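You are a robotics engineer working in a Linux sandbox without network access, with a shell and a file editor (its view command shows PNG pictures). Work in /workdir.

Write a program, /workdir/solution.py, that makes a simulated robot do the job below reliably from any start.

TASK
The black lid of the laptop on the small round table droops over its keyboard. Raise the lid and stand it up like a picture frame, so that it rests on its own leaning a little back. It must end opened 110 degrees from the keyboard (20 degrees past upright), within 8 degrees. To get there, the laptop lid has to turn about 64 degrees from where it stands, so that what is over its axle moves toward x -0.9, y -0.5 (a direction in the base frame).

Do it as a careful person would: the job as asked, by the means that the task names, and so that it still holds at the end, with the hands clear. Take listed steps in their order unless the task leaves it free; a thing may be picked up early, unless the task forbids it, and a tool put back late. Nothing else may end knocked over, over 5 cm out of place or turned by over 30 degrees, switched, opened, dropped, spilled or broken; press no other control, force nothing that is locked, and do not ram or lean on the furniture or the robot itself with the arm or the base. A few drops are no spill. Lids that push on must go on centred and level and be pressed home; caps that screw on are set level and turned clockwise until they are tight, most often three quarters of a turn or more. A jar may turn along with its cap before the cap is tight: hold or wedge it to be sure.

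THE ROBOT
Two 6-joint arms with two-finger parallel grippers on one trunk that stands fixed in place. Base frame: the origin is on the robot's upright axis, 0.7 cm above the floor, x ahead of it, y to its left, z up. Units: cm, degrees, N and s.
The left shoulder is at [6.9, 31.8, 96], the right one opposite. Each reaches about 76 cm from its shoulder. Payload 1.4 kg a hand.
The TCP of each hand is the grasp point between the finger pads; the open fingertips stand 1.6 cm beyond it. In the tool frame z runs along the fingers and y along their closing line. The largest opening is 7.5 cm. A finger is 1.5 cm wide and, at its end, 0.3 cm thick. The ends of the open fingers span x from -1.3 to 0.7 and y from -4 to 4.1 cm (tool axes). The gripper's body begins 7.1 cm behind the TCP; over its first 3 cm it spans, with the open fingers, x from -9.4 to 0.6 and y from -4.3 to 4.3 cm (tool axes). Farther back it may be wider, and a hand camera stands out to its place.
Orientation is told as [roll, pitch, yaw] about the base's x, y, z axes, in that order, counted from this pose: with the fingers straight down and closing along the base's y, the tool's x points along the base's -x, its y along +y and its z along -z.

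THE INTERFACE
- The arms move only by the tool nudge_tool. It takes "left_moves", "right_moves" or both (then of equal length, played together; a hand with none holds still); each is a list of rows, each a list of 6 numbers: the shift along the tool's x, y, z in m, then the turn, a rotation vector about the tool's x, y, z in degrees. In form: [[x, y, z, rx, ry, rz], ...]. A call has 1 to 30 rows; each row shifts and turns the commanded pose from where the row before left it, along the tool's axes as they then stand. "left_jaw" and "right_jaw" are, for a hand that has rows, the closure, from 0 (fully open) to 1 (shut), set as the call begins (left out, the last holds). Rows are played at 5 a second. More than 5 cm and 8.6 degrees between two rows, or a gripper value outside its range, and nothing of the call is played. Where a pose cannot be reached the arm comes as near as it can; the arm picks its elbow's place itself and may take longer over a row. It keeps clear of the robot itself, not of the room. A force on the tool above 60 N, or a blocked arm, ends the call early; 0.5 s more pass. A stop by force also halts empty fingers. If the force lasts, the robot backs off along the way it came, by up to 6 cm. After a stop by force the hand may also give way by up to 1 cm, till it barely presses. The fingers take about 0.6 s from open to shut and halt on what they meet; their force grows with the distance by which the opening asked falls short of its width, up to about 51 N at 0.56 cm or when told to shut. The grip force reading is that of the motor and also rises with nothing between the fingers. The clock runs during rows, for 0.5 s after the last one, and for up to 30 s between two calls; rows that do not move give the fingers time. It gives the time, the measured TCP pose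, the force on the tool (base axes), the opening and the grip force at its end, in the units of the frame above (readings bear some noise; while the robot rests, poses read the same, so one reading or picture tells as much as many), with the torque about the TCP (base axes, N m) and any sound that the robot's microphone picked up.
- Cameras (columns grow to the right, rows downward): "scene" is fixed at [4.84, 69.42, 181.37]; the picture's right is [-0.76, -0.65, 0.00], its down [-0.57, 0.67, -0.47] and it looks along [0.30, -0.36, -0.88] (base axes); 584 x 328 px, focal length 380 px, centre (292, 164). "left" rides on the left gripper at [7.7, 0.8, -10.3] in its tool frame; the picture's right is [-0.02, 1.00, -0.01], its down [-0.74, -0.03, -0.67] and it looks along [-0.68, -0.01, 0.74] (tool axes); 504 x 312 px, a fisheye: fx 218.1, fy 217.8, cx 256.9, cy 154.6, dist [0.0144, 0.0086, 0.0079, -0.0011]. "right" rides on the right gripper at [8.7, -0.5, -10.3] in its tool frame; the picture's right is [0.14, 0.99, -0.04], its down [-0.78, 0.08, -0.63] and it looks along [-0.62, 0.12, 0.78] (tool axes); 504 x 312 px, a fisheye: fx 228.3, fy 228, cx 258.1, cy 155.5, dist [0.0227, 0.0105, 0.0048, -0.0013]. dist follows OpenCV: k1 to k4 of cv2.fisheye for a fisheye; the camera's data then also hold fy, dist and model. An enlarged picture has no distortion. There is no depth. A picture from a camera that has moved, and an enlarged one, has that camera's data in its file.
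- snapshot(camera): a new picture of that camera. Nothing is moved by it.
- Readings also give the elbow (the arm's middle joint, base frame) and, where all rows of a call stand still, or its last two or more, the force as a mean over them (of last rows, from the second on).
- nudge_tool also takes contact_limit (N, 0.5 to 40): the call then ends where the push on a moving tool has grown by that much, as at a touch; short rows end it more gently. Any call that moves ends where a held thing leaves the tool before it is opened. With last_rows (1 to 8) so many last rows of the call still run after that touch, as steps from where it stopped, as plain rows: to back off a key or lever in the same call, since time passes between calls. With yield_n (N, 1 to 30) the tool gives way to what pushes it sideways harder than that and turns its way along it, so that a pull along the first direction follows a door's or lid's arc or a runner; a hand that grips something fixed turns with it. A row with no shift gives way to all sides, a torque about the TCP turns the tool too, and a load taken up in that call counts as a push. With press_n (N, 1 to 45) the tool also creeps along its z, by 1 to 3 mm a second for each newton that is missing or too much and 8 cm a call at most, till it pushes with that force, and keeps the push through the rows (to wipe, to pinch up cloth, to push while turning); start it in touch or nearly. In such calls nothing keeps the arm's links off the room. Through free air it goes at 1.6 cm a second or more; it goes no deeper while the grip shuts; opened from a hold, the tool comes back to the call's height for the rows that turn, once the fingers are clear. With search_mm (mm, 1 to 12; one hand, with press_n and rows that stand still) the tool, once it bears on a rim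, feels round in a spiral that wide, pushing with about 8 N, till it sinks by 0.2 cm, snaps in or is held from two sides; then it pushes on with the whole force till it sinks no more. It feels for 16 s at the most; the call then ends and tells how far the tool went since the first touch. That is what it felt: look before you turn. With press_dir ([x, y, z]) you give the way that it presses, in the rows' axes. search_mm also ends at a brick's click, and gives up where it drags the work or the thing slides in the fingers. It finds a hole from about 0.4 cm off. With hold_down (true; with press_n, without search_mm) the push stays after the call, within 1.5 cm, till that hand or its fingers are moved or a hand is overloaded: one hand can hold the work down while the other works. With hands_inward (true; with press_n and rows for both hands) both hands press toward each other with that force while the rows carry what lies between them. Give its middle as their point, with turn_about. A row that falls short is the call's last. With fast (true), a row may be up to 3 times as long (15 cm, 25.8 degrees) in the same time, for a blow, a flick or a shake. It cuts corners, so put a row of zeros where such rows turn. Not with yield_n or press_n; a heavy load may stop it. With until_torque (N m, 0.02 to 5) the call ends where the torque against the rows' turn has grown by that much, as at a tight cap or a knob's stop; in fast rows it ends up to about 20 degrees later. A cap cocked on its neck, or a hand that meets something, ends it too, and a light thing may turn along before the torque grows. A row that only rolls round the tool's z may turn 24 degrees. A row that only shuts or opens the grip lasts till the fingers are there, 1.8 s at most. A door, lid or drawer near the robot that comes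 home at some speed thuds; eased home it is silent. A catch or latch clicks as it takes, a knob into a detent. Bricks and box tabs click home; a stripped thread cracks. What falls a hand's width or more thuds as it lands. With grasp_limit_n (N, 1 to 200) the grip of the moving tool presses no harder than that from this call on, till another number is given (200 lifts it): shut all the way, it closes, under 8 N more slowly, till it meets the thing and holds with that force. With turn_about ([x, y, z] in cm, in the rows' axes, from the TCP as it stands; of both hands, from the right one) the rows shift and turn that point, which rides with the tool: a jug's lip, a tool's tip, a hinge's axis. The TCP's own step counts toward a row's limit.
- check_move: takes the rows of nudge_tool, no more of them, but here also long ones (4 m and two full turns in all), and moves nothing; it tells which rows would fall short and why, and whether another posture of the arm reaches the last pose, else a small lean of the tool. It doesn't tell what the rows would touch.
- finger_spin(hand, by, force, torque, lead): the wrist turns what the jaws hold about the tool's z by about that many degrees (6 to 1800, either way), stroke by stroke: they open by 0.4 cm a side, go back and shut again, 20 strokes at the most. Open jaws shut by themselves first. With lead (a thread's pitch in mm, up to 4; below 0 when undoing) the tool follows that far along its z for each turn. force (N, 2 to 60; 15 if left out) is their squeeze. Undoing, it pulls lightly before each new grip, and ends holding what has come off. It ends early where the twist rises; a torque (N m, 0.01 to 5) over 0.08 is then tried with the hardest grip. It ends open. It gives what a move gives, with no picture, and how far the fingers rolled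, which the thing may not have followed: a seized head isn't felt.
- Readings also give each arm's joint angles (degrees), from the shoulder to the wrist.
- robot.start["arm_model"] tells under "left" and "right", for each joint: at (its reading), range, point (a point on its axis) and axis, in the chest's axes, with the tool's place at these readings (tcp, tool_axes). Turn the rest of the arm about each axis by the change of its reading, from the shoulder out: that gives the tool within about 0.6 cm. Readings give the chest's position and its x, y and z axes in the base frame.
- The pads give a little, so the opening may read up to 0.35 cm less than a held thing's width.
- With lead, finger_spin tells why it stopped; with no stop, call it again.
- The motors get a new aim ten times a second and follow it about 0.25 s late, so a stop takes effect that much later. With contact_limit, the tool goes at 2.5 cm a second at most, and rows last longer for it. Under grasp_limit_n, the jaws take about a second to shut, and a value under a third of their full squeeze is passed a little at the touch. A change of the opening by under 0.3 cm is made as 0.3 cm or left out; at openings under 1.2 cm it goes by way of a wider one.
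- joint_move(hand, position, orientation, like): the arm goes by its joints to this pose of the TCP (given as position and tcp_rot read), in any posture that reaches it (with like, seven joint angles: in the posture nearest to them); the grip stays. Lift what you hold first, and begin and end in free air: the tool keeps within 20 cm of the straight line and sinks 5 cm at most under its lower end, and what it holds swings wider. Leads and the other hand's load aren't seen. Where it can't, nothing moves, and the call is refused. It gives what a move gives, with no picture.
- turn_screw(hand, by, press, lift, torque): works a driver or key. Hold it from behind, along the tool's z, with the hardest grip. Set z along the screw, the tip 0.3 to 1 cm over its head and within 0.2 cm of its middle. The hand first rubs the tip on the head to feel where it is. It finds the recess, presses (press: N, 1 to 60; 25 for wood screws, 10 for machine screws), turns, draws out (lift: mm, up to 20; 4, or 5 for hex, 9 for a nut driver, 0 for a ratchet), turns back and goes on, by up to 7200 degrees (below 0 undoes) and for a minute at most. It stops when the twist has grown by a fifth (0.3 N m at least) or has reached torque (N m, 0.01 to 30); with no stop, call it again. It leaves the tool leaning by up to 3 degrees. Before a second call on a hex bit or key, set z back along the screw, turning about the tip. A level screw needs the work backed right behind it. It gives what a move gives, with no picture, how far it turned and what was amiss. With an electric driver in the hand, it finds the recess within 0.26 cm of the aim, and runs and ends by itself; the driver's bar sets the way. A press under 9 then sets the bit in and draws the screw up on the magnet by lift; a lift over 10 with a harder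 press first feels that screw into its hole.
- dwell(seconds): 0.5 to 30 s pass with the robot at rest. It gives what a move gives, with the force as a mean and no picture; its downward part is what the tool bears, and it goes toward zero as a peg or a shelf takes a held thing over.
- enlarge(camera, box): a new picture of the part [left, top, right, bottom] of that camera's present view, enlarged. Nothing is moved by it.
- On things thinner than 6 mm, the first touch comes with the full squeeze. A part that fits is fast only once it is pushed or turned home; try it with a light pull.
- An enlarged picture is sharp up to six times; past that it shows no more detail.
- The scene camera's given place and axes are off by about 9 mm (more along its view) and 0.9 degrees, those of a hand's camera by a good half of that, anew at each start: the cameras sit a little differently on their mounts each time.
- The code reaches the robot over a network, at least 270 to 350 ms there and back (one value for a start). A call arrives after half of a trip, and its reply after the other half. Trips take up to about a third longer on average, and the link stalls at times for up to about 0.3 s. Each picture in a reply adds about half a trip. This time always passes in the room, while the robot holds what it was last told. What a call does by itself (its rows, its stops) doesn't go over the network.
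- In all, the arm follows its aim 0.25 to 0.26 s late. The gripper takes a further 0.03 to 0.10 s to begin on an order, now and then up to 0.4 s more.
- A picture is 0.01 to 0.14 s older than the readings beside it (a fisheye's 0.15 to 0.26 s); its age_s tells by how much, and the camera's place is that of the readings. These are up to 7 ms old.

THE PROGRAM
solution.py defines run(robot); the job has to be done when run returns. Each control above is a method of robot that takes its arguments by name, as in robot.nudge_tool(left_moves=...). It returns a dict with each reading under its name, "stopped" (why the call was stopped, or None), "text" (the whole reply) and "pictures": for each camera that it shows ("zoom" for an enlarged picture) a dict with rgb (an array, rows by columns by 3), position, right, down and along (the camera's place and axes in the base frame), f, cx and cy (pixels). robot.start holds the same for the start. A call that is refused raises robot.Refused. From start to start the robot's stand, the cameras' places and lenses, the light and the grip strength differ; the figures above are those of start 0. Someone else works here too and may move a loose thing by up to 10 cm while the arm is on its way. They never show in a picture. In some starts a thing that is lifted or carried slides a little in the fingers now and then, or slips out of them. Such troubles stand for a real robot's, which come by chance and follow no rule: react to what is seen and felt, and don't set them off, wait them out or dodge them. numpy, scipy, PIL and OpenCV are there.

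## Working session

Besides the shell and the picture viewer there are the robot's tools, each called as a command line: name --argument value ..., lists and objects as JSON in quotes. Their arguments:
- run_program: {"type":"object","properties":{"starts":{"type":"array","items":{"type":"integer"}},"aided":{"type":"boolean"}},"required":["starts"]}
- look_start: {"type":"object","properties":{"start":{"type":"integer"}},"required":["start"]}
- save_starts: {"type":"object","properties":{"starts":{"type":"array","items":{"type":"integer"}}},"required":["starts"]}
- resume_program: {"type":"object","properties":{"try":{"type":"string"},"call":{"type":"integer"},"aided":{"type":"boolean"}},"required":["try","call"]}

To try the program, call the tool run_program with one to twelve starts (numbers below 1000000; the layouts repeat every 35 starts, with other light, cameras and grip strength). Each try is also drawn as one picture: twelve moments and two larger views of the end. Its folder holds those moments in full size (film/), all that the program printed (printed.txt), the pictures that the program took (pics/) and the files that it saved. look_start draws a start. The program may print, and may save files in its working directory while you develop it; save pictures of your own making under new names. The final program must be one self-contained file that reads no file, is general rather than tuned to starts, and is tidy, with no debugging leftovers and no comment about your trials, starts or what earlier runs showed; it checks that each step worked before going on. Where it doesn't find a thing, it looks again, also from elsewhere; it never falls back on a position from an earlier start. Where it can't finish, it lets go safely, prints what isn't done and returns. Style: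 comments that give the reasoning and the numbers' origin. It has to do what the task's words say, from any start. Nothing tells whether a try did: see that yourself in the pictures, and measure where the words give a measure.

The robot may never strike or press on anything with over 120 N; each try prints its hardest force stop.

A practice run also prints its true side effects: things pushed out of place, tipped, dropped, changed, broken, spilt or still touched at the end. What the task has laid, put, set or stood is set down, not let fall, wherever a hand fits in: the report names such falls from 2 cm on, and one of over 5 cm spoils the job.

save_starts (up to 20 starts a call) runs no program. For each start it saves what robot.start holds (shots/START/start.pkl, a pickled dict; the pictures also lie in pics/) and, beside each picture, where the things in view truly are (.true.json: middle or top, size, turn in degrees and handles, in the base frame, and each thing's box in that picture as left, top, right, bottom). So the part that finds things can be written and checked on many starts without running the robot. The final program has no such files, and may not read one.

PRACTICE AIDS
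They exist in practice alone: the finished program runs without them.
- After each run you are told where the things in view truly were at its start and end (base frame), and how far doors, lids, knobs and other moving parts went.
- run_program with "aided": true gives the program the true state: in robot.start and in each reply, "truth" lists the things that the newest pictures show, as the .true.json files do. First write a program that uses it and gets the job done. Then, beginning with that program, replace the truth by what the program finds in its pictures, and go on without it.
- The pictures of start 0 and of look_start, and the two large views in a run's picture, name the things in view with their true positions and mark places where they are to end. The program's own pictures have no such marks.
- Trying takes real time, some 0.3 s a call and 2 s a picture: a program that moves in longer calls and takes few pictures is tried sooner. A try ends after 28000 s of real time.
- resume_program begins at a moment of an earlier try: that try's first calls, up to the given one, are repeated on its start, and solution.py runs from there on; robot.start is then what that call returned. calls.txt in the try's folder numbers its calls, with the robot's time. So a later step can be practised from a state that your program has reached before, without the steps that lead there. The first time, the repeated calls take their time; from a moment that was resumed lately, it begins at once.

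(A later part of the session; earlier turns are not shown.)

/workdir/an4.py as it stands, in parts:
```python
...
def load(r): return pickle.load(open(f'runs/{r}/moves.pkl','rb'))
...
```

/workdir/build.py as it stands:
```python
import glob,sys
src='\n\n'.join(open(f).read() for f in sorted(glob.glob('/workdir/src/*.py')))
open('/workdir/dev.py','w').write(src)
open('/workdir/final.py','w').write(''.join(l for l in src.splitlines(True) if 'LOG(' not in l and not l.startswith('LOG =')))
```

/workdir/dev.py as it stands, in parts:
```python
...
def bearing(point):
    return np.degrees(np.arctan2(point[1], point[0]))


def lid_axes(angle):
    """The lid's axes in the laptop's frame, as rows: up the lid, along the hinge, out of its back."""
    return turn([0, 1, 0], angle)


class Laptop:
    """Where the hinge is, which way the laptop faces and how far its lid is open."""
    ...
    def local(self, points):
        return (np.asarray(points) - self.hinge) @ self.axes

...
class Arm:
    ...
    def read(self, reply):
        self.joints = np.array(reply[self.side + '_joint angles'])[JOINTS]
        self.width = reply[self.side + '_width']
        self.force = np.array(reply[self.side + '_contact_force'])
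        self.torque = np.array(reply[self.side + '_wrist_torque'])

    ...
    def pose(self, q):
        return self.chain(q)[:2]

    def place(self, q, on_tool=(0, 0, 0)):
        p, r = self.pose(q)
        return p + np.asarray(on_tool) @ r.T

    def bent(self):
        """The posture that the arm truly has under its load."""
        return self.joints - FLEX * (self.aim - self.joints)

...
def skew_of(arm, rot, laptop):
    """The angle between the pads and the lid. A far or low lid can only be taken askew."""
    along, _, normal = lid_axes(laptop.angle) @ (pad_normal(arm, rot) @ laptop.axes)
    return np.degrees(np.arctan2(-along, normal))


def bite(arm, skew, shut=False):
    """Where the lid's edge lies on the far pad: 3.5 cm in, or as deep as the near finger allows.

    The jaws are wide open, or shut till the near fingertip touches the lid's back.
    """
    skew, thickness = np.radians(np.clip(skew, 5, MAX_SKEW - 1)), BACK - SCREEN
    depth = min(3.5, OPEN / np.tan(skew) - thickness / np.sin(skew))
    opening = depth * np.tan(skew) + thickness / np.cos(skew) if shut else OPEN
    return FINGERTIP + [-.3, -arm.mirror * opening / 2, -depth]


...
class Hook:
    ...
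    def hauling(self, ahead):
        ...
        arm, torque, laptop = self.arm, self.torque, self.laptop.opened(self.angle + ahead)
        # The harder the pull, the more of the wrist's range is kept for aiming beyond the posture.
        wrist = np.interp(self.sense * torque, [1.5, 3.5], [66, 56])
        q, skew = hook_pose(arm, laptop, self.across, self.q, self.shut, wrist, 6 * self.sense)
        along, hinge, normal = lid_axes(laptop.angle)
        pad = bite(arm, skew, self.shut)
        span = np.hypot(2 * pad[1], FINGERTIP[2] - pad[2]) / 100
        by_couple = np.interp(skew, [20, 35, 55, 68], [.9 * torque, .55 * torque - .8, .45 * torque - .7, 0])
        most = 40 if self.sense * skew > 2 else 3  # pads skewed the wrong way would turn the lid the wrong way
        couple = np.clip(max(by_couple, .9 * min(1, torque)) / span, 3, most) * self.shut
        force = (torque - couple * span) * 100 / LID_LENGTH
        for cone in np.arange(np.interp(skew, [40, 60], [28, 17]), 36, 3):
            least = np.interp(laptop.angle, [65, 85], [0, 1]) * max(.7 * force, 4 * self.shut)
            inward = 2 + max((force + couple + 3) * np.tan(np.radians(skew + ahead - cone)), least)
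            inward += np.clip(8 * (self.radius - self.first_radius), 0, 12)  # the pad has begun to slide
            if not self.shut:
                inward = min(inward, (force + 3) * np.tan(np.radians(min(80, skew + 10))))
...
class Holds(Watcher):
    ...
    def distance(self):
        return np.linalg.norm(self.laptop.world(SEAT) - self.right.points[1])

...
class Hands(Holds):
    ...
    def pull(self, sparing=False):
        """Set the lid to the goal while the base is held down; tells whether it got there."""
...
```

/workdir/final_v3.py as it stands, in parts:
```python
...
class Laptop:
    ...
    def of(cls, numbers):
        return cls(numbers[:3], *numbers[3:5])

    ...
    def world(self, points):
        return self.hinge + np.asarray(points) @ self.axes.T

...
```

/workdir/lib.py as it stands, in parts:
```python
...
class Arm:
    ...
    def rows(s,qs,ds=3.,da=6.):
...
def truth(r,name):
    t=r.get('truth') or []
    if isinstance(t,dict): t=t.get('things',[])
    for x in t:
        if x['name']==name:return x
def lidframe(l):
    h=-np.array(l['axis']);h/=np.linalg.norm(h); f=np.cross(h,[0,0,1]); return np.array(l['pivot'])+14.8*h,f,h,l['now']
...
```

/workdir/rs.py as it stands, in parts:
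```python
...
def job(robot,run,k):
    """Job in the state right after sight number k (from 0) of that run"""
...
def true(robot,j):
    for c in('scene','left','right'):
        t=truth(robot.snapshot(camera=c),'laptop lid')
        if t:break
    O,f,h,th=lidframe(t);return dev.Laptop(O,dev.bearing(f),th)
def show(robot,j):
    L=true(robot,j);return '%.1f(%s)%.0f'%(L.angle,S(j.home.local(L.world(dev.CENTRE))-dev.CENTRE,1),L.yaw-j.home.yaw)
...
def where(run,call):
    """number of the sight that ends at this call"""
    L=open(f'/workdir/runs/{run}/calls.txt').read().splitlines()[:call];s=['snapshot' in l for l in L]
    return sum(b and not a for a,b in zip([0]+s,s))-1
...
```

```bash
cd /workdir && grep -n snapshot runs/074_start149/calls.txt | awk '{printf "%s ", $1}'; echo; python - <<'EOF'
import glob
for d in sorted(glob.glob('runs/06[23]_*')):
    log=open(d+'/log.txt').read().splitlines();o=[]
    for n,l in enumerate(log[:-1]):
        if l.startswith('straddled') and log[n+1].startswith('pull'):
            T=[];k=n+1
            while log[k].startswith('pull'): T.append(int(log[k].split()[4]));k+=1
            o.append('s%s e%s>%s T%d'%(l.split()[2],l.split()[4],log[k-1].split()[6],max(T)))
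    print(d[5:8],d[-3:],' | '.join(o),end=' ;; ')
EOF
sed -e 's/depth = min(3.5, OPEN/depth = min(X.get("d",3.5), OPEN/; s/most = 40 if/most = X.get("c",40) if/; s/^LOG = .*/&\nX = {}/' dev.py > /tmp/dev_x.py && cp /tmp/dev_x.py dev.py
cat > ex1.py <<'EOF'
import sys; sys.path.insert(0,'/workdir')
import rs,dev,numpy as np
from lib import truth,lidframe
S=rs.S
def go(robot,run,call,**X):
    dev.X=X;last={}
    class Spy:
        def __getattr__(s,n): return getattr(robot,n)
        def nudge_tool(s,**kw):
            r=robot.nudge_tool(**kw);last['r']=r;return r
    j=rs.job(Spy(),run,rs.where(run,call));L0=rs.true(robot,j);print('dist %.1f'%j.distance())
    def log(j,tag,**k):
        if tag not in('pull','straddled'): return
        t=truth(last['r'],'laptop lid');A=j.left;o=''
        if t:
            O,f,h,th=lidframe(t);L=dev.Laptop(O,dev.bearing(f),th);dx=L0.local(O)[0];tilt=dev.bearing(L.local(t['handles'][0])[::2])-th;last.setdefault('t',tilt)
            o='th%.0f x%.1f ^%.0f sk%.0f t%.1f L %s M%.1f Rz%.0f'%(th,dx,tilt-last['t'],dev.skew_of(A,A.pose(A.bent())[1],L),(L.local(A.place(A.bent(),dev.FINGERTIP))@dev.lid_axes(th).T)[0],S((A.force@L.axes)[::2]),(A.torque@L.axes)[1],j.right.force[2])
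            if dx<-4: j.hindered=True
        print(''.join('%s%.0f '%(a[0],b) for a,b in list(k.items())[:5]),'w%.1f g%.0f'%(A.width,last['r']['left_gripper_force']),o)
    dev.LOG=log
    try: j.pull()
    except dev.Halted as e: print(e)
    print(rs.show(robot,j))
EOF
cat > solution.py <<'EOF'
import sys; sys.path.insert(0,'/workdir')
import ex1
def run(robot): ex1.go(robot,'074_start149',92,d=6,c=45)
EOF
```

```text
5:5 6:6 7:7 12:12 13:13 14:14 17:17 18:18 36:36 37:37 38:38 41:41 42:42 64:64 65:65 66:66 69:69 70:70 90:90 91:91 92:92 95:95 96:96 141:141 142:142 143:143 
062 105 s37 e42>111 T19 ;; 062 110 s37 e55>118 T49 ;; 062 112 s46 e54>74 T4 | s24 e77>97 T1 | s2 e100>112 T0 ;; 062 113 s66 e66>72 T29 | s46 e67>111 T22 ;; 062 114 s26 e64>111 T54 ;; 062 115 s60 e69>111 T19 ;; 062 116 s60 e71>112 T19 ;; 062 117 s68 e72>114 T44 | s4 e118>113 T65 ;; 062 118 s61 e67>111 T19 ;; 062 121 s70 e69>118 T41 | s3 e117>114 T65 ;; 062 122 s60 e67>111 T13 ;; 062 124 s35 e49>111 T3 ;; 063 113 s67 e67>72 T28 | s50 e64>112 T29 ;; 063 117 s67 e71>112 T41 ;; 063 121 s72 e67>78 T20 | s71 e70>87 T24 | s30 e88>111 T13 ;; 063 123 s66 e69>110 T29 | s2 e127>116 T53 | s3 e122>118 T48 ;; 063 125 s65 e66>69 T26 | s39 e64>111 T41 ;; 063 126 s61 e69>74 T30 | s37 e67>111 T36 ;; 063 127 s53 e62>84 T41 | s29 e79>111 T23 ;; 063 128 s54 e67>115 T20 ;; 063 129 s57 e63>67 T28 | s40 e62>111 T44 ;; 063 130 s49 e58>113 T44 ;; 063 131 s47 e67>112 T31 ;; 063 132 s48 e61>112 T43 ;; 
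```

resume_program --try "074_start149" --call 92 --aided true

```text
start 149: the program ran to its end; ended at 214 s after 37 calls; force stops 0; side effects: blue driver was pushed out of place; laptop was pushed out of place; picture: runs/075_start149/film.png
truly, at the start (base frame, cm): laptop lid middle [51.5, 39.7, 86.0], turned to 64.4 degrees (shut 0.0, open 130.0); parts carton middle [32.9, 65.9, 78.8], turned 93.0 degrees; parts box lid middle [35.8, 55.4, 78.8], turned 122.0 degrees; small parts box middle [35.8, 55.4, 76.6], turned 122.0 degrees; water bottle middle [43.4, 62.5, 87.8], turned 131.0 degrees; bottle cap middle [43.4, 62.5, 102.6], turned 131.0 degrees; supplies carton middle [65.2, -32.8, 61.8], turned 131.0 degrees; small screwdriver middle [22.6, 30.7, 74.8], turned -13.0 degrees; small screwdriver middle [26.5, 25.9, 74.8], turned 169.0 degrees
truly, at the end (base frame, cm): laptop lid middle [30.9, 25.3, 86.0], turned to 65.4 degrees (shut 0.0, open 130.0); adapter lead middle [46.9, 9.9, 74.1]; usb adapter middle [52.6, 10.0, 70.9], turned 9.0 degrees; laptop cable plug middle [42.6, 14.2, 75.0], turned -150.0 degrees; usb cable middle [65.4, 26.4, 73.6]; laptop middle [37.2, 29.0, 74.9], turned -150.0 degrees; small screwdriver middle [23.9, 25.4, 74.8], turned -160.0 degrees; small screwdriver middle [20.3, 30.6, 74.8], turned 11.0 degrees; laptop power key middle [24.1, 35.7, 75.8], slid to -0.0 (shut 0.0, open 0.1); parts box lid middle [35.8, 55.4, 78.8], turned 122.0 degrees; bottle cap middle [43.4, 62.5, 102.6], turned 131.0 degrees; usb plug middle [68.5, 47.6, 74.6], turned 113.0 degrees; small parts box middle [35.8, 55.4, 76.6], turned 122.0 degrees
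truly, parts that move: laptop lid turns from 0 (shut) to 130 (open) degrees: 64.4 at the start, 64.3 to 65.5 on the way, 65.4 at the end; laptop power key slides from 0 (shut) to 1 (open) mm: -0 at the start, -0 to -0 on the way, -0 at the end
dist 69.6
s19 e66 r210  w7.5 g0 th64 x0.1 ^0 sk18 t15.3 L 8 -0 M0.2 Rz20
s16 T0 e67 r213 f-3  w7.5 g0 th64 x-0.2 ^0 sk22 t15.5 L 8 -3 M0.1 Rz22
s15 T4 e68 r215 f-6  w7.5 g0 th64 x-0.3 ^0 sk23 t15.8 L 9 -2 M0.2 Rz22
s16 T8 e67 r216 f-3  w5.5 g0 th64 x-0.4 ^-0 sk25 t16.3 L -2 -0 M0.1 Rz22
s16 T13 e68 r216 f-2  w3.5 g0 th64 x-0.4 ^-0 sk27 t16.8 L 2 -0 M0.1 Rz20
s17 T18 e68 r216 f-3  w2.9 g23 th64 x-0.4 ^-0 sk27 t17.0 L 9 4 M1.2 Rz21
s18 T23 e69 r216 f-5  w2.9 g35 th64 x-0.7 ^-0 sk27 t17.0 L 10 6 M2.0 Rz22
s19 T26 e69 r216 f-6  w3.1 g38 th64 x-0.8 ^-0 sk29 t17.0 L 10 4 M2.2 Rz22
s20 T31 e70 r217 f-5  w3.2 g37 th65 x-0.8 ^-0 sk30 t17.1 L 10 5 M2.4 Rz22
s21 T35 e70 r217 f-5  w3.4 g45 th65 x-0.7 ^-0 sk32 t17.2 L 11 5 M2.9 Rz22
s20 T39 e71 r217 f-5  w3.3 g43 th65 x-0.9 ^-0 sk32 t17.3 L 10 4 M2.5 Rz21
s20 T44 e72 r217 f-1  w3.3 g40 th65 x-1.3 ^-0 sk32 t17.4 L 11 2 M2.2 Rz22
s19 T47 e74 r215 f-4  w3.2 g44 th65 x-2.1 ^-0 sk31 t17.4 L 10 2 M2.3 Rz23
s18 T49 e76 r214 f-0  w3.1 g40 th65 x-2.9 ^0 sk31 t17.5 L 11 2 M2.1 Rz24
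s17 T50 e79 r211 f-7  w3.1 g38 th65 x-4.2 ^-0 sk31 t17.5 L 10 2 M2.2 Rz22
65.4(-25.8 -2.8 -1.0)2
```

```bash
cd /workdir && python build.py && cp final_v3.py solution.py && cat > an30.py <<'EOF'
# does the lid's tilt between the jaws reveal a slide?
import pickle,sys,glob,numpy as np,dev
from lib import lidframe
def lap(t):
    O,f,h,th=lidframe(t);return dev.Laptop(O,dev.bearing(f),th)
def pulls(runs):
  for d in sorted(sum((glob.glob('runs/%s_*'%r) for r in runs),[])):
    try: st,M=pickle.load(open(d+'/moves.pkl','rb'));D=pickle.load(open(d+'/data.pkl','rb'))
    except Exception: continue
    log=open(d+'/log.txt').read().splitlines();A=dev.Arm(st,'left');k=-1;rows=[]
    for n,l in enumerate(log):
        w=l.split()
        if w[0]=='sight':
            k+=1
            if len(D[k]['shares'])==3: F=dev.Laptop.of(D[k]['fit'])
        if w[0]=='straddled': rows=[];L0=None
        if w[0]=='pull':
            m=[m for m in M if m['line']==n][-1];kw,r=m['calls'][-1];A.read(r);A.aim=m['goals']['left']
            if not r.get('lid'): continue
            L=lap(r['lid']);L0=L0 or L;P=np.array([0,-5,0]);q=A.bent()
            tip=F.local(A.place(q,dev.FINGERTIP+[-.3,A.mirror*A.width/2,0]))[::2]
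            rows.append([float(w[6]),float(w[4])/10,float(w[8])/10,A.width,r['left_gripper_force'],dev.skew_of(A,A.pose(q)[1],F)+F.angle,*tip,L.angle,(L0.local(L.world(P))-P)[0],float(w[10])/10,float(w[2])])
        if w[0]=='off' and rows: yield d[5:8]+'/'+d[14:],np.array(rows);rows=[]
if __name__=='__main__':
  for name,R in pulls(sys.argv[1:]):
    R=R[(R[:,4]>20)&(R[:,0]<100)]
    if len(R)<4 or R[:,1].max()<2.8: continue
    e,T,r,w,g,al,tx,tz,th,dx,f,s=R.T
    sk=np.degrees(np.arctan((w-.5)/3.5));D=e-(al-sk);D-=np.minimum.accumulate(D)
    i=np.unique(np.linspace(0,len(R)-1,6).round().astype(int))
    print(name,' | '.join('%.0f/%.0f x%.1f D%.0f'%(e[k],th[k],dx[k],D[k]) for k in i))
EOF
python an30.py 055 062 063 074
```

```text
055/106 83/82 x0.0 D0 | 85/84 x0.0 D0 | 89/87 x0.0 D0 | 92/90 x0.0 D0 | 96/94 x0.0 D0
055/108 65/61 x-1.0 D0 | 66/61 x-1.1 D1 | 66/61 x-1.1 D1 | 66/61 x-1.1 D0
055/108 64/63 x-0.7 D0 | 66/64 x-0.9 D2 | 72/70 x-0.9 D2 | 74/72 x-0.9 D2 | 82/79 x-0.9 D2 | 93/89 x-0.9 D0
055/109 80/80 x0.0 D0 | 83/82 x0.0 D0 | 85/84 x0.0 D0 | 90/89 x0.0 D0 | 93/93 x0.0 D0 | 97/96 x0.0 D0
055/110 71/67 x-1.5 D0 | 72/68 x-1.5 D0 | 77/73 x-1.5 D0 | 80/76 x-1.5 D1 | 85/80 x-1.6 D0 | 94/89 x-1.6 D0
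055/86 83/81 x-0.3 D0 | 88/86 x-0.3 D0 | 92/89 x-0.4 D0 | 98/94 x-0.4 D0
055/91 58/55 x-1.1 D0 | 60/57 x-1.1 D0 | 62/59 x-1.1 D0 | 74/71 x-1.1 D0 | 84/80 x-1.1 D0 | 99/96 x-1.1 D0
055/97 65/63 x-1.3 D0 | 69/67 x-1.5 D1 | 74/71 x-1.5 D1 | 78/75 x-1.5 D1 | 86/82 x-1.5 D0 | 97/92 x-1.6 D0
055/98 68/64 x-0.9 D0 | 69/65 x-0.9 D0 | 74/69 x-0.9 D0 | 78/73 x-0.9 D0 | 88/82 x-0.9 D0 | 95/89 x-0.9 D0
062/110 61/58 x-1.3 D0 | 64/60 x-1.3 D1 | 68/64 x-1.3 D0 | 76/71 x-1.3 D0 | 86/80 x-1.3 D0 | 96/89 x-1.4 D0
062/114 66/65 x-0.0 D0 | 66/65 x-0.0 D0 | 70/68 x-0.0 D1 | 76/75 x-0.0 D2 | 91/89 x-0.0 D5 | 99/97 x-0.0 D6
062/117 88/84 x0.0 D0 | 93/89 x0.0 D0 | 94/90 x0.0 D0 | 95/91 x0.0 D0 | 97/94 x0.0 D0 | 99/96 x0.0 D0
062/121 90/86 x-0.0 D0 | 92/87 x-0.0 D0 | 92/88 x-0.0 D0 | 95/90 x-0.0 D1 | 97/94 x-0.0 D0
063/117 86/82 x0.0 D0 | 92/89 x0.0 D0 | 93/91 x0.0 D0 | 95/92 x0.0 D0 | 97/94 x0.0 D0
063/123 94/91 x0.0 D0 | 95/92 x0.0 D0 | 96/93 x0.0 D0 | 99/97 x0.6 D0
063/125 65/62 x0.0 D0 | 67/63 x-0.4 D1 | 75/71 x-0.5 D1 | 80/75 x-0.5 D1 | 91/86 x-0.5 D0 | 97/92 x-0.5 D0
063/126 74/72 x-0.9 D0 | 77/75 x-0.9 D0 | 84/82 x-0.9 D0 | 87/84 x-0.9 D0 | 93/90 x-1.0 D0 | 99/95 x-1.0 D0
063/127 72/66 x-1.2 D0 | 76/69 x-1.2 D1 | 79/72 x-1.2 D0 | 84/77 x-1.2 D0
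063/129 70/65 x-1.6 D0 | 74/68 x-1.6 D0 | 80/74 x-1.6 D0 | 84/77 x-1.6 D0 | 91/84 x-1.6 D0 | 96/89 x-1.6 D0
063/130 65/62 x-0.8 D0 | 69/66 x-0.8 D0 | 74/71 x-0.8 D0 | 83/79 x-0.8 D0 | 86/82 x-0.8 D0 | 95/91 x-0.8 D0
063/131 83/83 x-0.0 D0 | 88/87 x-0.0 D0 | 93/91 x-0.0 D0 | 97/95 x-0.0 D0
063/132 65/63 x-1.1 D0 | 71/67 x-1.2 D2 | 76/72 x-1.2 D2 | 80/75 x-1.2 D2 | 88/82 x-1.3 D1 | 96/90 x-1.3 D0
074/149 68/64 x-0.2 D0 | 69/64 x-0.7 D0 | 74/65 x-2.5 D4 | 76/65 x-3.3 D4 | 83/65 x-5.6 D8 | 95/65 x-9.7 D16
```

```bash
cd /workdir && cmp solution.py final_v3.py && echo same && wc -l src/*.py && cat src/4_job.py
```

```text
same
   98 src/1_head.py
  191 src/2_see.py
  346 src/3_arm.py
  552 src/4_job.py
 1187 total
# ---------------------------------------------------------------------------------- getting about

TRUNK = np.array([[-12, -36, 0], [12, 36, 102]])
# The other things stand left of the laptop's own place: tall ones beside it, low ones nearer by.
CLUTTER = np.array([[[2, 16, 0], [40, 60, 34]], [[-16, 16, 0], [40, 60, 9]]])
ASIDES = ([0, 0, 0], [-6, -6, 0], [6, -8, -5], [0, 8, 3])  # other viewpoints, for a look that fails
WELL_SEEN = 1.5 * CHANCE


def box_distance(points, box):
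    beyond = np.maximum(box[0] - points, points - box[1])
    return np.linalg.norm(np.maximum(beyond, 0), axis=1) + np.minimum(beyond.max(axis=1), 0)


def apart(a, b, point=CENTRE):
    return np.linalg.norm(a.world(point) - b.world(point))


class Watcher(Rig):
    """Keeps track of the laptop, and takes the hands past it."""

    def __init__(self, robot):
        super().__init__(robot)
        table = find_table(robot.start['pictures'].values())
        # Until it has been seen, a laptop with an upright lid in mid-table stands in for it.
        self.laptop = self.home = Laptop(table + BASE_HEIGHT * UP, bearing(table), 90)
        self.slips = {}
        self.busy = False  # a hand has left its viewpoint since the last look

    def drawn(self):
        """How far the laptop is from its own place, toward the robot."""
        return CENTRE[0] - self.home.local(self.laptop.world(CENTRE))[0]

    def travel(self, arm, goal, opening=0):
        """Go straight if that is clear of everything by 3 cm, else by way of one or two sampled postures."""
        def room(q):
            centres, radii = arm.balls(q, max(opening, arm.width))
            local = self.laptop.local(centres)
            distances = [box_distance(local @ lid_axes(self.laptop.angle).T, LID), box_distance(local, BASE),
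                         centres[:, 2] - self.laptop.hinge[2], box_distance(centres, TRUNK),
                         *(box_distance(self.home.local(centres), box) for box in CLUTTER)]
            return np.r_[(distances - radii).min(axis=1), self.clearance(arm, q, opening) - 2]

        def clear(a, b):
            return all(np.all(room(q) > need) for q in np.linspace(a, b, 2 + int(np.abs(b - a).max() / 4)))

        way_off, arm.way_off = arm.way_off, None
        if way_off is not None and way_off is not arm.aim:  # the hand was stopped while it let go of the lid
            self.move({arm: way_off}, {arm: OPEN}, step=1)
        start = arm.aim
        need = np.minimum(3, np.minimum(room(start), room(goal)) - .3)
        spread = np.random.default_rng(0).normal(size=(600, 6)) * np.linspace(0, 1, 600)[:, None] ** .5
        outward, inward = [start], [goal]
        for q in np.clip((start + goal) / 2 + spread * [30, 40, 50, 50, 40, 40], arm.low, arm.high):
            pairs = []
            if clear(q, start):
                outward.append(q)
                pairs += [(q, b) for b in inward]
            if clear(q, goal):
                inward.append(q)
                pairs += [(a, q) for a in outward]
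            way = next((pair for pair in pairs if clear(*pair)), None)
            if way:
                for stop in (*way, goal):
                    if stop is not arm.aim:
                        self.move({arm: stop}, {arm: opening})
                if np.abs(arm.joints - goal).max() > 15:  # a free arm comes to rest within about 5 degrees
                    arm.aim = arm.joints
                    raise Halted(f'the {arm.side} arm has not got where it was sent')
                return
        raise Halted(f'the {arm.side} hand finds no clear way')

    def sight(self, arms, anew=False):
        """The laptop as the scene camera and these hands now show it, or None if they do not.

        Its height and the cameras' slips are found anew only at first, when both hands are free.
        """
        views = {}
        for name, arm in [('scene', None)] + [(arm.side, arm) for arm in arms]:
            picture = self.robot.snapshot(camera=name)['pictures'][name]
            pivot, doubt = (arm.place(arm.joints), HAND_DOUBT) if arm else (np.array(picture['position']), SCENE_DOUBT)
            known = (np.zeros(7), doubt) if anew else (self.slips[name], doubt / 4)
            views[name] = View(picture, self.laptop.middle(), pivot, *known)
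        search = (44, np.arange(36, 90, 6), 3) if anew else (20, np.arange(36, 130, 6), .01)
        fit = locate(list(views.values()), self.laptop, *search)
        LOG(self, 'sight', views=views, fit=fit)
        if max(fit.shares[1:]) < WELL_SEEN:
            return None
        if anew:
            self.slips = dict(zip(views, fit.slips))
        return fit.laptop

    def observe(self, anew=False):
        """Draw the hands back and look; if that fails, look from elsewhere."""
        arms = [self.right, self.left]
        for aside in ASIDES:
            try:
                for arm in arms:
                    self.travel(arm, view_pose(arm, self.laptop.middle(), aside))
            except Halted:
                continue
            seen = self.sight(arms, anew)
            if seen:
                self.laptop, self.home, self.busy = seen, seen if anew else self.home, False
                return
        raise GivenUp('the laptop cannot be made out')

    def approach(self, arm, goal, opening=0):
        """Travel, and let the other hand see whether someone has moved the laptop meanwhile."""
        before = self.laptop

        def moved(seen):  # the bounds are about three times the scatter of a look
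            return not seen or apart(seen, before) > 1.7 or abs(seen.yaw - before.yaw) > 4

        self.travel(arm, goal, opening)
        if not self.busy and moved(self.sight([self.other(arm)])):
            self.observe()
            if moved(self.laptop):
                self.home = Laptop.of(self.home.numbers() + self.laptop.numbers() - before.numbers())
                raise Halted('the laptop has been moved')
            self.laptop = before
            self.travel(arm, goal, opening)
        self.busy = True


# -------------------------------------------------------------------------------------------- steps

# From the right shoulder to the seat: so far out it can press with 19 N, with 25 N, and with steep fingers.
REACH, STRONG_REACH, STEEP_REACH = 72.5, 66, 65
# From the seat: the right hand comes in from the side, over the laptop's plug and under its lid.
WAY_IN = ([-4, -14, 11], [-2, -10, 4.5], [-.5, -4, 3], [0, 0, 1.7])
# It leaves straight up, out of the cable's loop. A rising hand stays about 1.3 cm below its aim.
WAY_OUT = ([0, 0, 3], [0, -3, 4], [-2, -15, 10])
# Fingers that are to back the base go right down to the table first, so as not to slide over it.
WAY_BEHIND = ([-4.5, -11, 4], [-2.5, -11, 0], [-2.5, -11, -2.5], [-.7, -11, -1.4])
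SQUARE = dict(shut=True, wrist=70, least=0)  # a lightly loaded pinch, with the pads flat on the lid
PULL_ACROSS = -8  # pulling nearly in line with the seat does not twist the laptop


class Holds(Watcher):
    """The ways in which a hand takes hold of the laptop. Each lets go again, also when it is halted."""

    def __init__(self, robot):
        super().__init__(robot)
        self.seat, self.stance, self.elbow_room = SEAT, FLAT, 5.3

    def distance(self):
        return np.linalg.norm(self.laptop.world(SEAT) - self.right.points[1])

    def tip(self, laptop):
        return laptop.local(self.right.place(self.right.bent(), lower_tip(self.right.width)))

    def seated(self, stage=0, lift=0):
        return wedge_pose(self.right, self.laptop, self.stance + stage, self.seat + lift * UP)[0]

    def pressing(self, force):
        return self.right.pushing(self.seated(), lower_tip(0), self.laptop.axes @ force)

    @contextmanager
    def holding_down(self, firmly=False):
        """Set the right fingertip on the palm rest, and feel how high that is.

        For a firm hold the fingers stand steep if they can. Once the laptop has been drawn from under
        the cable, they also bear further out, on a longer lever. An arm at full stretch swings its camera
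        toward the lid's side, so it keeps 1 cm further right.
        """
        right, distance = self.right, self.distance()
        self.stance, reach = (STEEP, STEEP_REACH) if firmly and distance < STEEP_REACH else (FLAT, REACH - 1)
        self.seat = SEAT + [np.clip(reach - distance, 0, 2.5) * (firmly and self.drawn() > 8), -int(distance > 69), 0]
        outside, *way = (right.shifted(self.seated(), self.laptop.axes @ offset) for offset in WAY_IN)
        self.approach(right, outside)
        try:
            for q in way:
                self.move({right: q}, step=1.7)
            self.move({right: self.pressing([0, 0, -12])}, step=1.5, wait=1)
            tip = self.tip(self.laptop)
            LOG(self, 'seated', st=self.stance, f=tip[0] * 10, h=tip[1] * 10, z=tip[2] * 10)
            if np.any(np.abs(tip - self.seat) > [4.5, 3, 3]):
                raise Halted('the fingertip has not found the palm rest')
            self.seat[2] = tip[2]
            yield
            if right.strain(right.aim) > 6:  # lifted under load, the tip would drag the laptop
                self.move({right: self.pressing([0, 0, -2])}, step=2)
        finally:
            for offset in WAY_OUT:
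                self.move({right: right.shifted(self.seated(), self.laptop.axes @ offset)}, {right: 0}, step=2)

    @contextmanager
    def backing(self):
        """Bring the shut left fingers up behind the base; yields their aim for a given push on it."""
        left, laptop = self.left, self.laptop
        outside, *way = (backstop_pose(left, laptop, spot) for spot in WAY_BEHIND)
        self.travel(left, outside)
        try:
            for q in way:
                self.move({left: q}, step=1.5)
            yield lambda push: left.pushing(way[-1], FINGERTIP, laptop.axes @ [push, 0, -4])
        finally:
            for q in (way[0], outside):
                self.move({left: q}, step=2)

    @contextmanager
    def astride(self, arm, across):
        """Put the open fingers over the lid's top edge; yields that hold."""
        hook, other, alone = Hook(arm, self.laptop, across), self.other(arm), not self.busy
        outside, *way = way_astride(arm, hook.q, hook.skew)
        self.approach(arm, outside, OPEN)
        if alone:  # the other hand has looked on, and now makes room
            self.travel(other, view_pose(other, self.laptop.middle(), [0, 12 * arm.mirror, 0]))
        try:
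            for q in way:
                self.move({arm: q}, step=1.7)
            rot = arm.pose(hook.q)[1]
            touch = (2 * rot[:, 2] + 3.5 * pad_normal(arm, rot)) * (hook.sense > 0)  # it may open a loose lid further
            self.move({arm: arm.pushing(hook.q, [0, 0, 0], touch)}, step=1.5, wait=1)
            hook.feel()
            hook.first_radius = hook.radius
            LOG(self, 'straddled', skew=hook.skew, est=hook.angle, r=hook.radius * 10)
            yield hook
        finally:
            q = arm.bent()
            rot = arm.pose(q)[1]
            gap, ahead = -pad_normal(arm, rot) * np.interp(arm.width, [4, 7], [0, 2]), rot[:, 2]
            arm.way_off = arm.shifted(q, gap - 8 * ahead + 2 * UP)
            with suppress(Halted):  # unload first, so that the hand does not spring
                self.move({arm: q}, step=1, grasp_limit_n=8)
            self.move({arm: arm.shifted(q, gap - ahead)}, {arm: OPEN}, step=.5, wait=2, grasp_limit_n=FULL_GRIP)
            self.move({arm: arm.way_off}, step=2)
            LOG(self, 'off')


class Hands(Holds):
    """What the hands do to the laptop."""

    def wedge(self):
        """Prise the lid up with the right hand's heel; tells whether the hand got through its stroke.

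        The push on the sloping screen would shove the laptop toward the robot, so the left fingers
        back its rear edge.
        """
        left, right, laptop = self.left, self.right, self.laptop
        # The stroke begins at the stage where the heel is still just clear of the screen.
        stages = list(np.arange(6, np.interp(laptop.angle, [46, 54, 62], [1.6, 2.8, 3.6]), -.2))
        with self.holding_down(), self.backing() as backing:
            self.move({right: self.seated(lift=1)}, step=2)
            self.move({right: self.seated(min(stages[-1] - .1, 3), .7)}, step=2)
            q, heave, trim, waited = self.seated(stages[-1]), 0., np.zeros(3), 0
            while waited < 12:
                q, opening = wedge_pose(right, laptop, stages[-1], self.seat, q)
                tip, top = right.place(q, [lower_tip(opening), heel(opening)])
                angle = bearing(laptop.local(top)[::2])
                normal = laptop.axes @ lid_axes(angle)[2]
                trim[2] = -12 - .7 * heave  # the tip bears down harder than the heel lifts
                lead = right.lead(q, tip, laptop.axes @ trim) + right.lead(q, top, heave * normal)
                share = right.share(q, lead)
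                heave *= share
                aim, spare = q + share * lead, right.lead(q, tip, -.5 * heave * UP)  # what is left stops it rearing
                self.move({right: aim + right.share(aim, spare) * spare, left: backing(max(1, .85 * heave - 3))},
                          {right: opening}, step=1.5, wait=1, grasp_limit_n=FULL_GRIP)
                lag = (top - right.place(right.bent(), heel(opening))) @ normal
                strayed = self.tip(laptop) - self.seat
                self.laptop = laptop.opened(max(angle, laptop.angle))
                LOG(self, 'wedge', s=stages[-1] * 100, heave=heave, sh=share * 100, lag=lag * 10, f=strayed[0] * 10, h=strayed[1] * 10, z=strayed[2] * 10)
                # The arm gives about 1 cm to 3 N, so this gain takes up a lag in one go.
                heave = max(0, heave + np.clip(3 * lag, -4, 3))
                trim = np.clip(trim - .5 * (strayed - [1.3 * lag, 0, 0]), -6, 6)
                waited += 1 if share == 1 else 4
                rearing = strayed[2] > np.interp(heave, [12, 22], [1.2, .6])
                if rearing or heave > 27 or len(stages) == 1 and lag < .5:
                    break
                if lag < .8 and len(stages) > 1:
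                    stages.pop()
                    waited = 0
            # Both hands ease off together before the heel sinks, or the left one would shove the laptop.
            self.move({right: right.pushing(q, lower_tip(opening), -12 * UP), left: backing(0)}, step=2)
            q, opening = wedge_pose(right, laptop, min(stages[-1] - .2, 3.8), self.seat, q)
            self.move({right: right.pushing(q, lower_tip(opening), -4 * UP)}, {right: opening}, step=2)
            for opening in (opening, 0):  # the fingers shut only once they are above the cable
                self.move({right: self.seated(1.5, 3.5)}, {right: opening}, step=2, wait=2)
        return stages[-1] > 5.5

< truncated lines 289-292 >
... along and keeps it from rearing up or twisting.
        """
        laptop, turned = self.laptop, np.clip(self.home.yaw - self.laptop.yaw, -way, way)
        with self.astride(arm, across) as hook:
            def touching():
                return laptop.world([hook.pad(), self.tip(laptop)][:1 + held])

            spots, forces = laptop.local(touching()), np.array([[-2., 0], [0, 0]][:1 + held])
            aimed = waited = 0
            while waited < 9:
                self.laptop = Laptop(laptop.world([-aimed, -.15 * aimed, 0]), laptop.yaw + turned * aimed / way, laptop.angle)
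                hook.q, hook.skew = hook_pose(arm, self.laptop, across, hook.q)
                # Bearing down like this keeps the pad on the edge, and is too little to shut a soft hinge.
                goals = {arm: arm.pushing(hook.q, bite(arm, hook.skew), laptop.axes @ [*forces[0], .45 * forces[0, 0] - 4])}
                if held:
                    goals[self.right] = self.pressing([*forces[1], -12])
                self.move(goals, step=1.2)
                lags = (self.laptop.world(spots) - touching()) @ laptop.axes
                LOG(self, 'drag', d=aimed * 10, s=hook.skew, **{f'F{i}': v for i, v in enumerate(forces.ravel())}, **{f'e{i}': 10 * v for i, v in enumerate(lags.ravel())})
                forces = np.clip(forces + np.clip(1.5 * lags[:, :2], -2, 2), [-18 if held else -13, -4], [2, 4])
                following = lags[:, 0].min() > -1
                if np.abs(lags[:, 2]).max() > 2.5 or following and aimed == way:
                    break
                aimed, waited = (min(way, aimed + 1), 0) if following else (aimed, waited + 1)

    def pinch(self, hook):
        """Shut the fingers squarely on the lid that they are astride; gives that posture."""
        arm = hook.arm
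        q = hook_pose(arm, hook.laptop, hook.across, hook.q, **SQUARE)[0]
        self.move({arm: q}, {arm: 3}, step=1.5)
        self.move({arm: q}, {arm: 0}, wait=5, grasp_limit_n=35)
        LOG(self, 'pinched')
        if arm.width < EMPTY:
            raise Halted('the fingers have missed the lid')
        return q

    def tug(self, hook, ahead, held, strayed=(0, 0)):
        """Put the hook's torque on the lid. The right fingertip, if it holds the base, answers most of the shove."""
        aim, shove, opening, grip = hook.hauling(hook.sense * ahead)
        goals = {self.left: aim}
        if held:
            # The push keeps within the least friction that the fingertip may have. On a slippery table the
            # laptop drags it along and twists it aside, and it resists that with 8 N a cm.
            press, friction = (34, .26) if self.stance == STEEP else (30, .2)
            push = min(2 + .5 * shove, friction * press) + np.clip(-8 * strayed[0], 0, max(3, .5 * shove))
            side = -.1 * shove - np.clip(8 * strayed[1], 0, .3 * shove)
            goals[self.right] = self.pressing([hook.sense * push, hook.sense * side, -press])
        self.move(goals, {self.left: opening}, step=1.5, wait=1, grasp_limit_n=grip)
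        hook.feel()
        self.laptop = hook.laptop.opened(hook.angle)

    def haul(self, across, held=True, sparing=False):
        """Turn the lid to the goal by its top edge; tells whether it got there.

        When sparing, it stops where a hand would be apt to slip, since a better hold is to be had.
        """
        laptop, leeway = self.laptop, 1.4 if sparing else 2.2
        with self.astride(self.left, across) as hook:
            first, highest, seat, strayed = hook.angle, hook.radius, self.tip(laptop), np.zeros(3)
            # The felt angle runs 1 to 2 degrees ahead of the true one; near the goal the last look tells how far.
            goal = GOAL + (first - laptop.angle if 90 < laptop.angle < GOAL else 1.5)
            if not held:  # one hand alone cannot tell a rising lid from a sliding laptop, so it stops for a look
                goal = min(goal, first + 20)
            to_go = nearest = abs(goal - first)
            waited = 0
            if hook.shut:
                self.pinch(hook)
            while True:
                hook.shut |= hook.skew < 56 and hook.torque > .5  # a loose lid is simply drawn by the far finger
                wanted, before = min(4, 1 + .6 * to_go), to_go
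                self.tug(hook, wanted * np.interp(hook.skew, [40, 65], [1, .25]), held, strayed)
                to_go, strayed = hook.sense * (goal - hook.angle), hook.sense * held * (self.tip(laptop) - seat)
                LOG(self, 'pull', s=hook.skew, T=hook.torque * 10, est=hook.angle, r=hook.radius * 10, f=10 * strayed[0], h=10 * strayed[1], z=10 * strayed[2])
                nearest, waited = (to_go, 0) if to_go < nearest - 1 else (nearest, waited + 1)
                highest = max(highest, hook.radius)
                # A laptop that slides takes the fingertip along, and its lid's edge comes nearer without rising.
                dragged = np.hypot(min(0, strayed[0]), strayed[1]) > (5 if hook.angle > 90 else leeway)
                sinking = hook.angle < min(85, first + 20) and hook.radius < highest - leeway
                slipped = strayed[0] > 3 or abs(strayed[2]) > 1.2 or not 17 < hook.radius < LID_LENGTH + 3.5
                straining = hook.torque > np.interp(hook.skew, [45, 52, 70], [7, 2.9, 1.8]) or strayed[0] > .6
                if to_go < 1 or dragged or sinking or slipped or held and self.hindered or sparing and straining or waited > 14:
                    break
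                # The arm gives 4 degrees to 1 N m, so this takes up two thirds of what the lid has lagged.
                change = np.clip(.16 * (.8 * wanted - before + to_go), -1, .55)
                hook.torque = np.clip(hook.torque + change, 0, 6.5 if held else 2)
            for share in (.6, .4):  # arms and grip ease off together, or the one that still pushes would run away
                hook.torque *= share
                self.tug(hook, min(0, hook.sense * (goal - hook.angle) - 1), held)
                LOG(self, 'ease', est=hook.angle)
        return to_go < 1

    def pull(self, sparing=False):
        """Set the lid to the goal while the base is held down; tells whether it got there."""
        def roomy(across):  # the left hand must pass the right arm on its way in, and all along the lid's arc
            arc = [hook_pose(left, self.laptop.opened(angle), across) for angle in np.linspace(self.laptop.angle, GOAL + 4, 5)]
            way = [(way_astride(left, *arc[0])[-1], OPEN)] + [(q, OPEN if skew > 40 else 3) for q, skew in arc]
            return all(self.clearance(left, *posture) > self.elbow_room for posture in way)

        left = self.left
        self.elbow_room, self.hindered = self.elbow_room + 2 * self.hindered, False
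        with self.holding_down(firmly=True):
            self.move({self.right: self.pressing([2, 0, -28])}, step=1.5)
            return self.haul(next(filter(roomy, range(PULL_ACROSS, 8)), 8), sparing=sparing)

    def guide(self, end):
        """Pinch the middle of the lid's top edge, and lead the laptop to this place."""
        left, laptop = self.left, self.laptop
        with self.astride(left, 0) as hook:
            q = self.pinch(hook)
            offset, way = left.bent() - q, end.opened(laptop.angle).numbers() - laptop.numbers()
            heading = way[:3] / max(1, np.linalg.norm(way[:3]))
            way[:3] += .7 * heading  # so much is lost in the play of the joints
            # The lead begins as 3 N against the table's friction, and then takes up whatever lag is left.
            lead = left.lead(q, laptop.hinge + 8 * UP, 3 * heading)
            count = 1 + int(np.linalg.norm(way / [2, 2, 2, 5, 5]))
            for share in np.minimum(np.arange(1, count + 8) / count, 1):
                self.laptop = Laptop.of(laptop.numbers() + share * way)
                q = hook_pose(left, self.laptop, 0, q, **SQUARE)[0]
                self.move({left: q + left.share(q, lead) * lead}, step=.8)
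                lead = np.clip(lead + .6 * (q + offset - left.bent()), -15, 15)
                LOG(self, 'guide', **{f'l{i}': v for i, v in enumerate(lead)}, lag=10 * np.linalg.norm(left.place(q + offset) - left.place(left.bent())))
                if share == 1 and np.linalg.norm((left.place(q + offset) - left.place(left.bent()))[:2]) < .4:
                    return True
        return False


# ---------------------------------------------------------------------------------------------- job

# How far the laptop may be drawn in for a better hold, and to get it within reach at all: the table
# behind it is free that far, and its rear corners come to the table's edge at 22 cm.
ROOM, MOST_ROOM = 11.5, 20
# The cable on the palm rest slips off to the right when the laptop is drawn in, and is pushed ahead of it
# on the way back. Stopping this much short, and turned a little left, shares the shift between the two.
BACK_TO = [-3.2, 1, 0], 4
GOOD_SKEW = 32  # from here on a pinch holds the stiffest hinge; each cm nearer gains about 2.5 degrees


class Job(Hands):
    """Chooses each step from what the last look showed and from what the hands have found out."""

    def __init__(self, robot):
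        super().__init__(robot)
        self.stiff = False  # the hinge has withstood a hand
        self.loose = False  # the lid rises without the base being held
        self.sticky = False  # the laptop tips rather than slides
        self.wedged = False
        self.drags = self.guides = self.failures = self.closings = 0
        self.stroke = 3.5

    def skew(self, arm, across):
        return hook_pose(arm, self.laptop, across)[1]

    def gained(self, before):
        """Has the lid risen since, and by more than the laptop has slid?"""
        return self.laptop.angle > before.angle + 3 + 4 * apart(self.laptop, before)

    def fetch(self, arm, way):
        """Draw the laptop nearer with one hand, by short strokes until it has been seen to slide.

        Taking it to one side of its middle steers it, and walks it over a sticky table.
        """
        before, twist = self.laptop, self.home.yaw - self.laptop.yaw
        choices = (np.clip(twist / 3, -2, 2), -3) if not self.sticky else (5, 2) if twist > 4 else ()
        self.drag(arm, min(way, self.stroke), next((across for across in choices if self.skew(arm, across) < MAX_SKEW), -6))
        self.observe()
        self.loose = self.gained(before)
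        self.sticky |= apart(self.laptop, before) < .4 * min(way, self.stroke) and self.laptop.angle < before.angle + 5
        self.stroke = 3.5 if self.sticky else 8

    def improve_hold(self, way):
        """Draw the laptop nearer with both hands, or with the right till the left can get behind the lid."""
        self.drags += 1
        for across, most in ((-4, 62), (-2, 68), (0, 72), (2, MAX_SKEW - 1)):
            if self.skew(self.left, across) < most:
                with self.holding_down():
                    self.drag(self.left, min(way, 8 - across), across, held=True)
                return self.observe()
        self.fetch(self.right, way)

    def raise_lid(self):
        laptop = self.laptop
        distance, drawn = self.distance(), self.drawn()
        if distance > REACH and drawn < MOST_ROOM and self.skew(self.left, 0) < MAX_SKEW:
            return self.fetch(self.left, distance - REACH + 2)
        skew = self.skew(self.left, PULL_ACROSS)
        way = max(min(ROOM - drawn, (skew - GOOD_SKEW) / 2.5), min(MOST_ROOM - drawn, distance - STRONG_REACH))
        may_drag = way > 2.5 and self.drags < 4 + 3 * self.sticky
        may_wedge = not self.wedged and skew > (54 if self.stiff else 48) and laptop.angle < 64
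        if may_wedge:
            self.wedged = True
            self.stiff |= not self.wedge()
        elif may_drag and (self.stiff or skew > 72):
            self.improve_hold(way)
            # Nearer by, the right arm is stronger, so the wedge is worth one more go at the end of the way.
            self.wedged = apart(self.laptop, self.home) < ROOM - 2.5
            return
        elif skew > MAX_SKEW + 1:
            raise GivenUp('the left hand cannot get behind the lid')
        elif self.failures > 3:
            raise GivenUp('the hinge is too stiff for the hold that the hands can get')
        else:
            self.stiff |= not self.pull(sparing=may_drag)
        self.observe()
        self.failures += not (may_wedge or may_drag or self.gained(laptop))

    def step(self):
        """Do the next thing and look at what came of it; tells whether there was anything to do."""
        laptop, home = self.laptop, self.home
        if apart(laptop, home) > MOST_ROOM + 6 or abs(laptop.yaw - home.yaw) > 45:
            raise GivenUp('the laptop has slid too far to go on safely')
        # A look is good to about 1.5 degrees and 0.3 cm. Until it has been set right, less is put up with.
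        leeway = TOLERANCE - (1.5 if self.guides or self.failures or self.closings else 3)
        short, over = laptop.angle < GOAL - leeway, laptop.angle > GOAL + leeway
        misplaced = max(apart(laptop, home), apart(laptop, home, PLUG)) > (4.1 if self.guides < 2 else 4.6)
        if short and self.loose:
            self.haul(0, held=False)
            self.observe()
            self.loose = self.gained(laptop)
        elif short:
            self.raise_lid()
        elif over and self.closings < 2:
            self.closings += 1
            if self.distance() < REACH:
                self.pull()
            else:
                self.haul(0, held=False)
            self.observe()
        elif misplaced and self.guides < 5:
            self.guides += 1
            self.guide(home.shifted(*BACK_TO))
            self.observe()
        elif misplaced or over:
            raise GivenUp('the lid stays open too far' if over else 'the laptop does not go back to its place')
        else:
            return False
        return True

    def work(self):
        for _ in range(2):  # the first look only aims the second
            self.observe(anew=True)
        unsure = False
        for _ in range(20):
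            try:
                if unsure:
                    self.observe()
                unsure = False
                if not self.step():
                    return
            except Halted as why:
                print(f'A step was halted: {why}')
                unsure = True
        raise GivenUp('the steps have run out')

    def withdraw(self):
        for arm in (self.left, self.right):
            self.travel(arm, view_pose(arm, self.laptop.middle()))


def run(robot):
    job = Job(robot)
    try:
        job.work()
        print(f'Done: the lid stands at {job.laptop.angle:.0f} degrees.')
    except (GivenUp, Halted, robot.Refused) as why:
        print(f'Not done: {why}. The lid was last at {job.laptop.angle:.0f} degrees, '
              f'and the laptop {apart(job.laptop, job.home):.0f} cm from its place.')
        with suppress(Halted, robot.Refused):
            job.withdraw()
```

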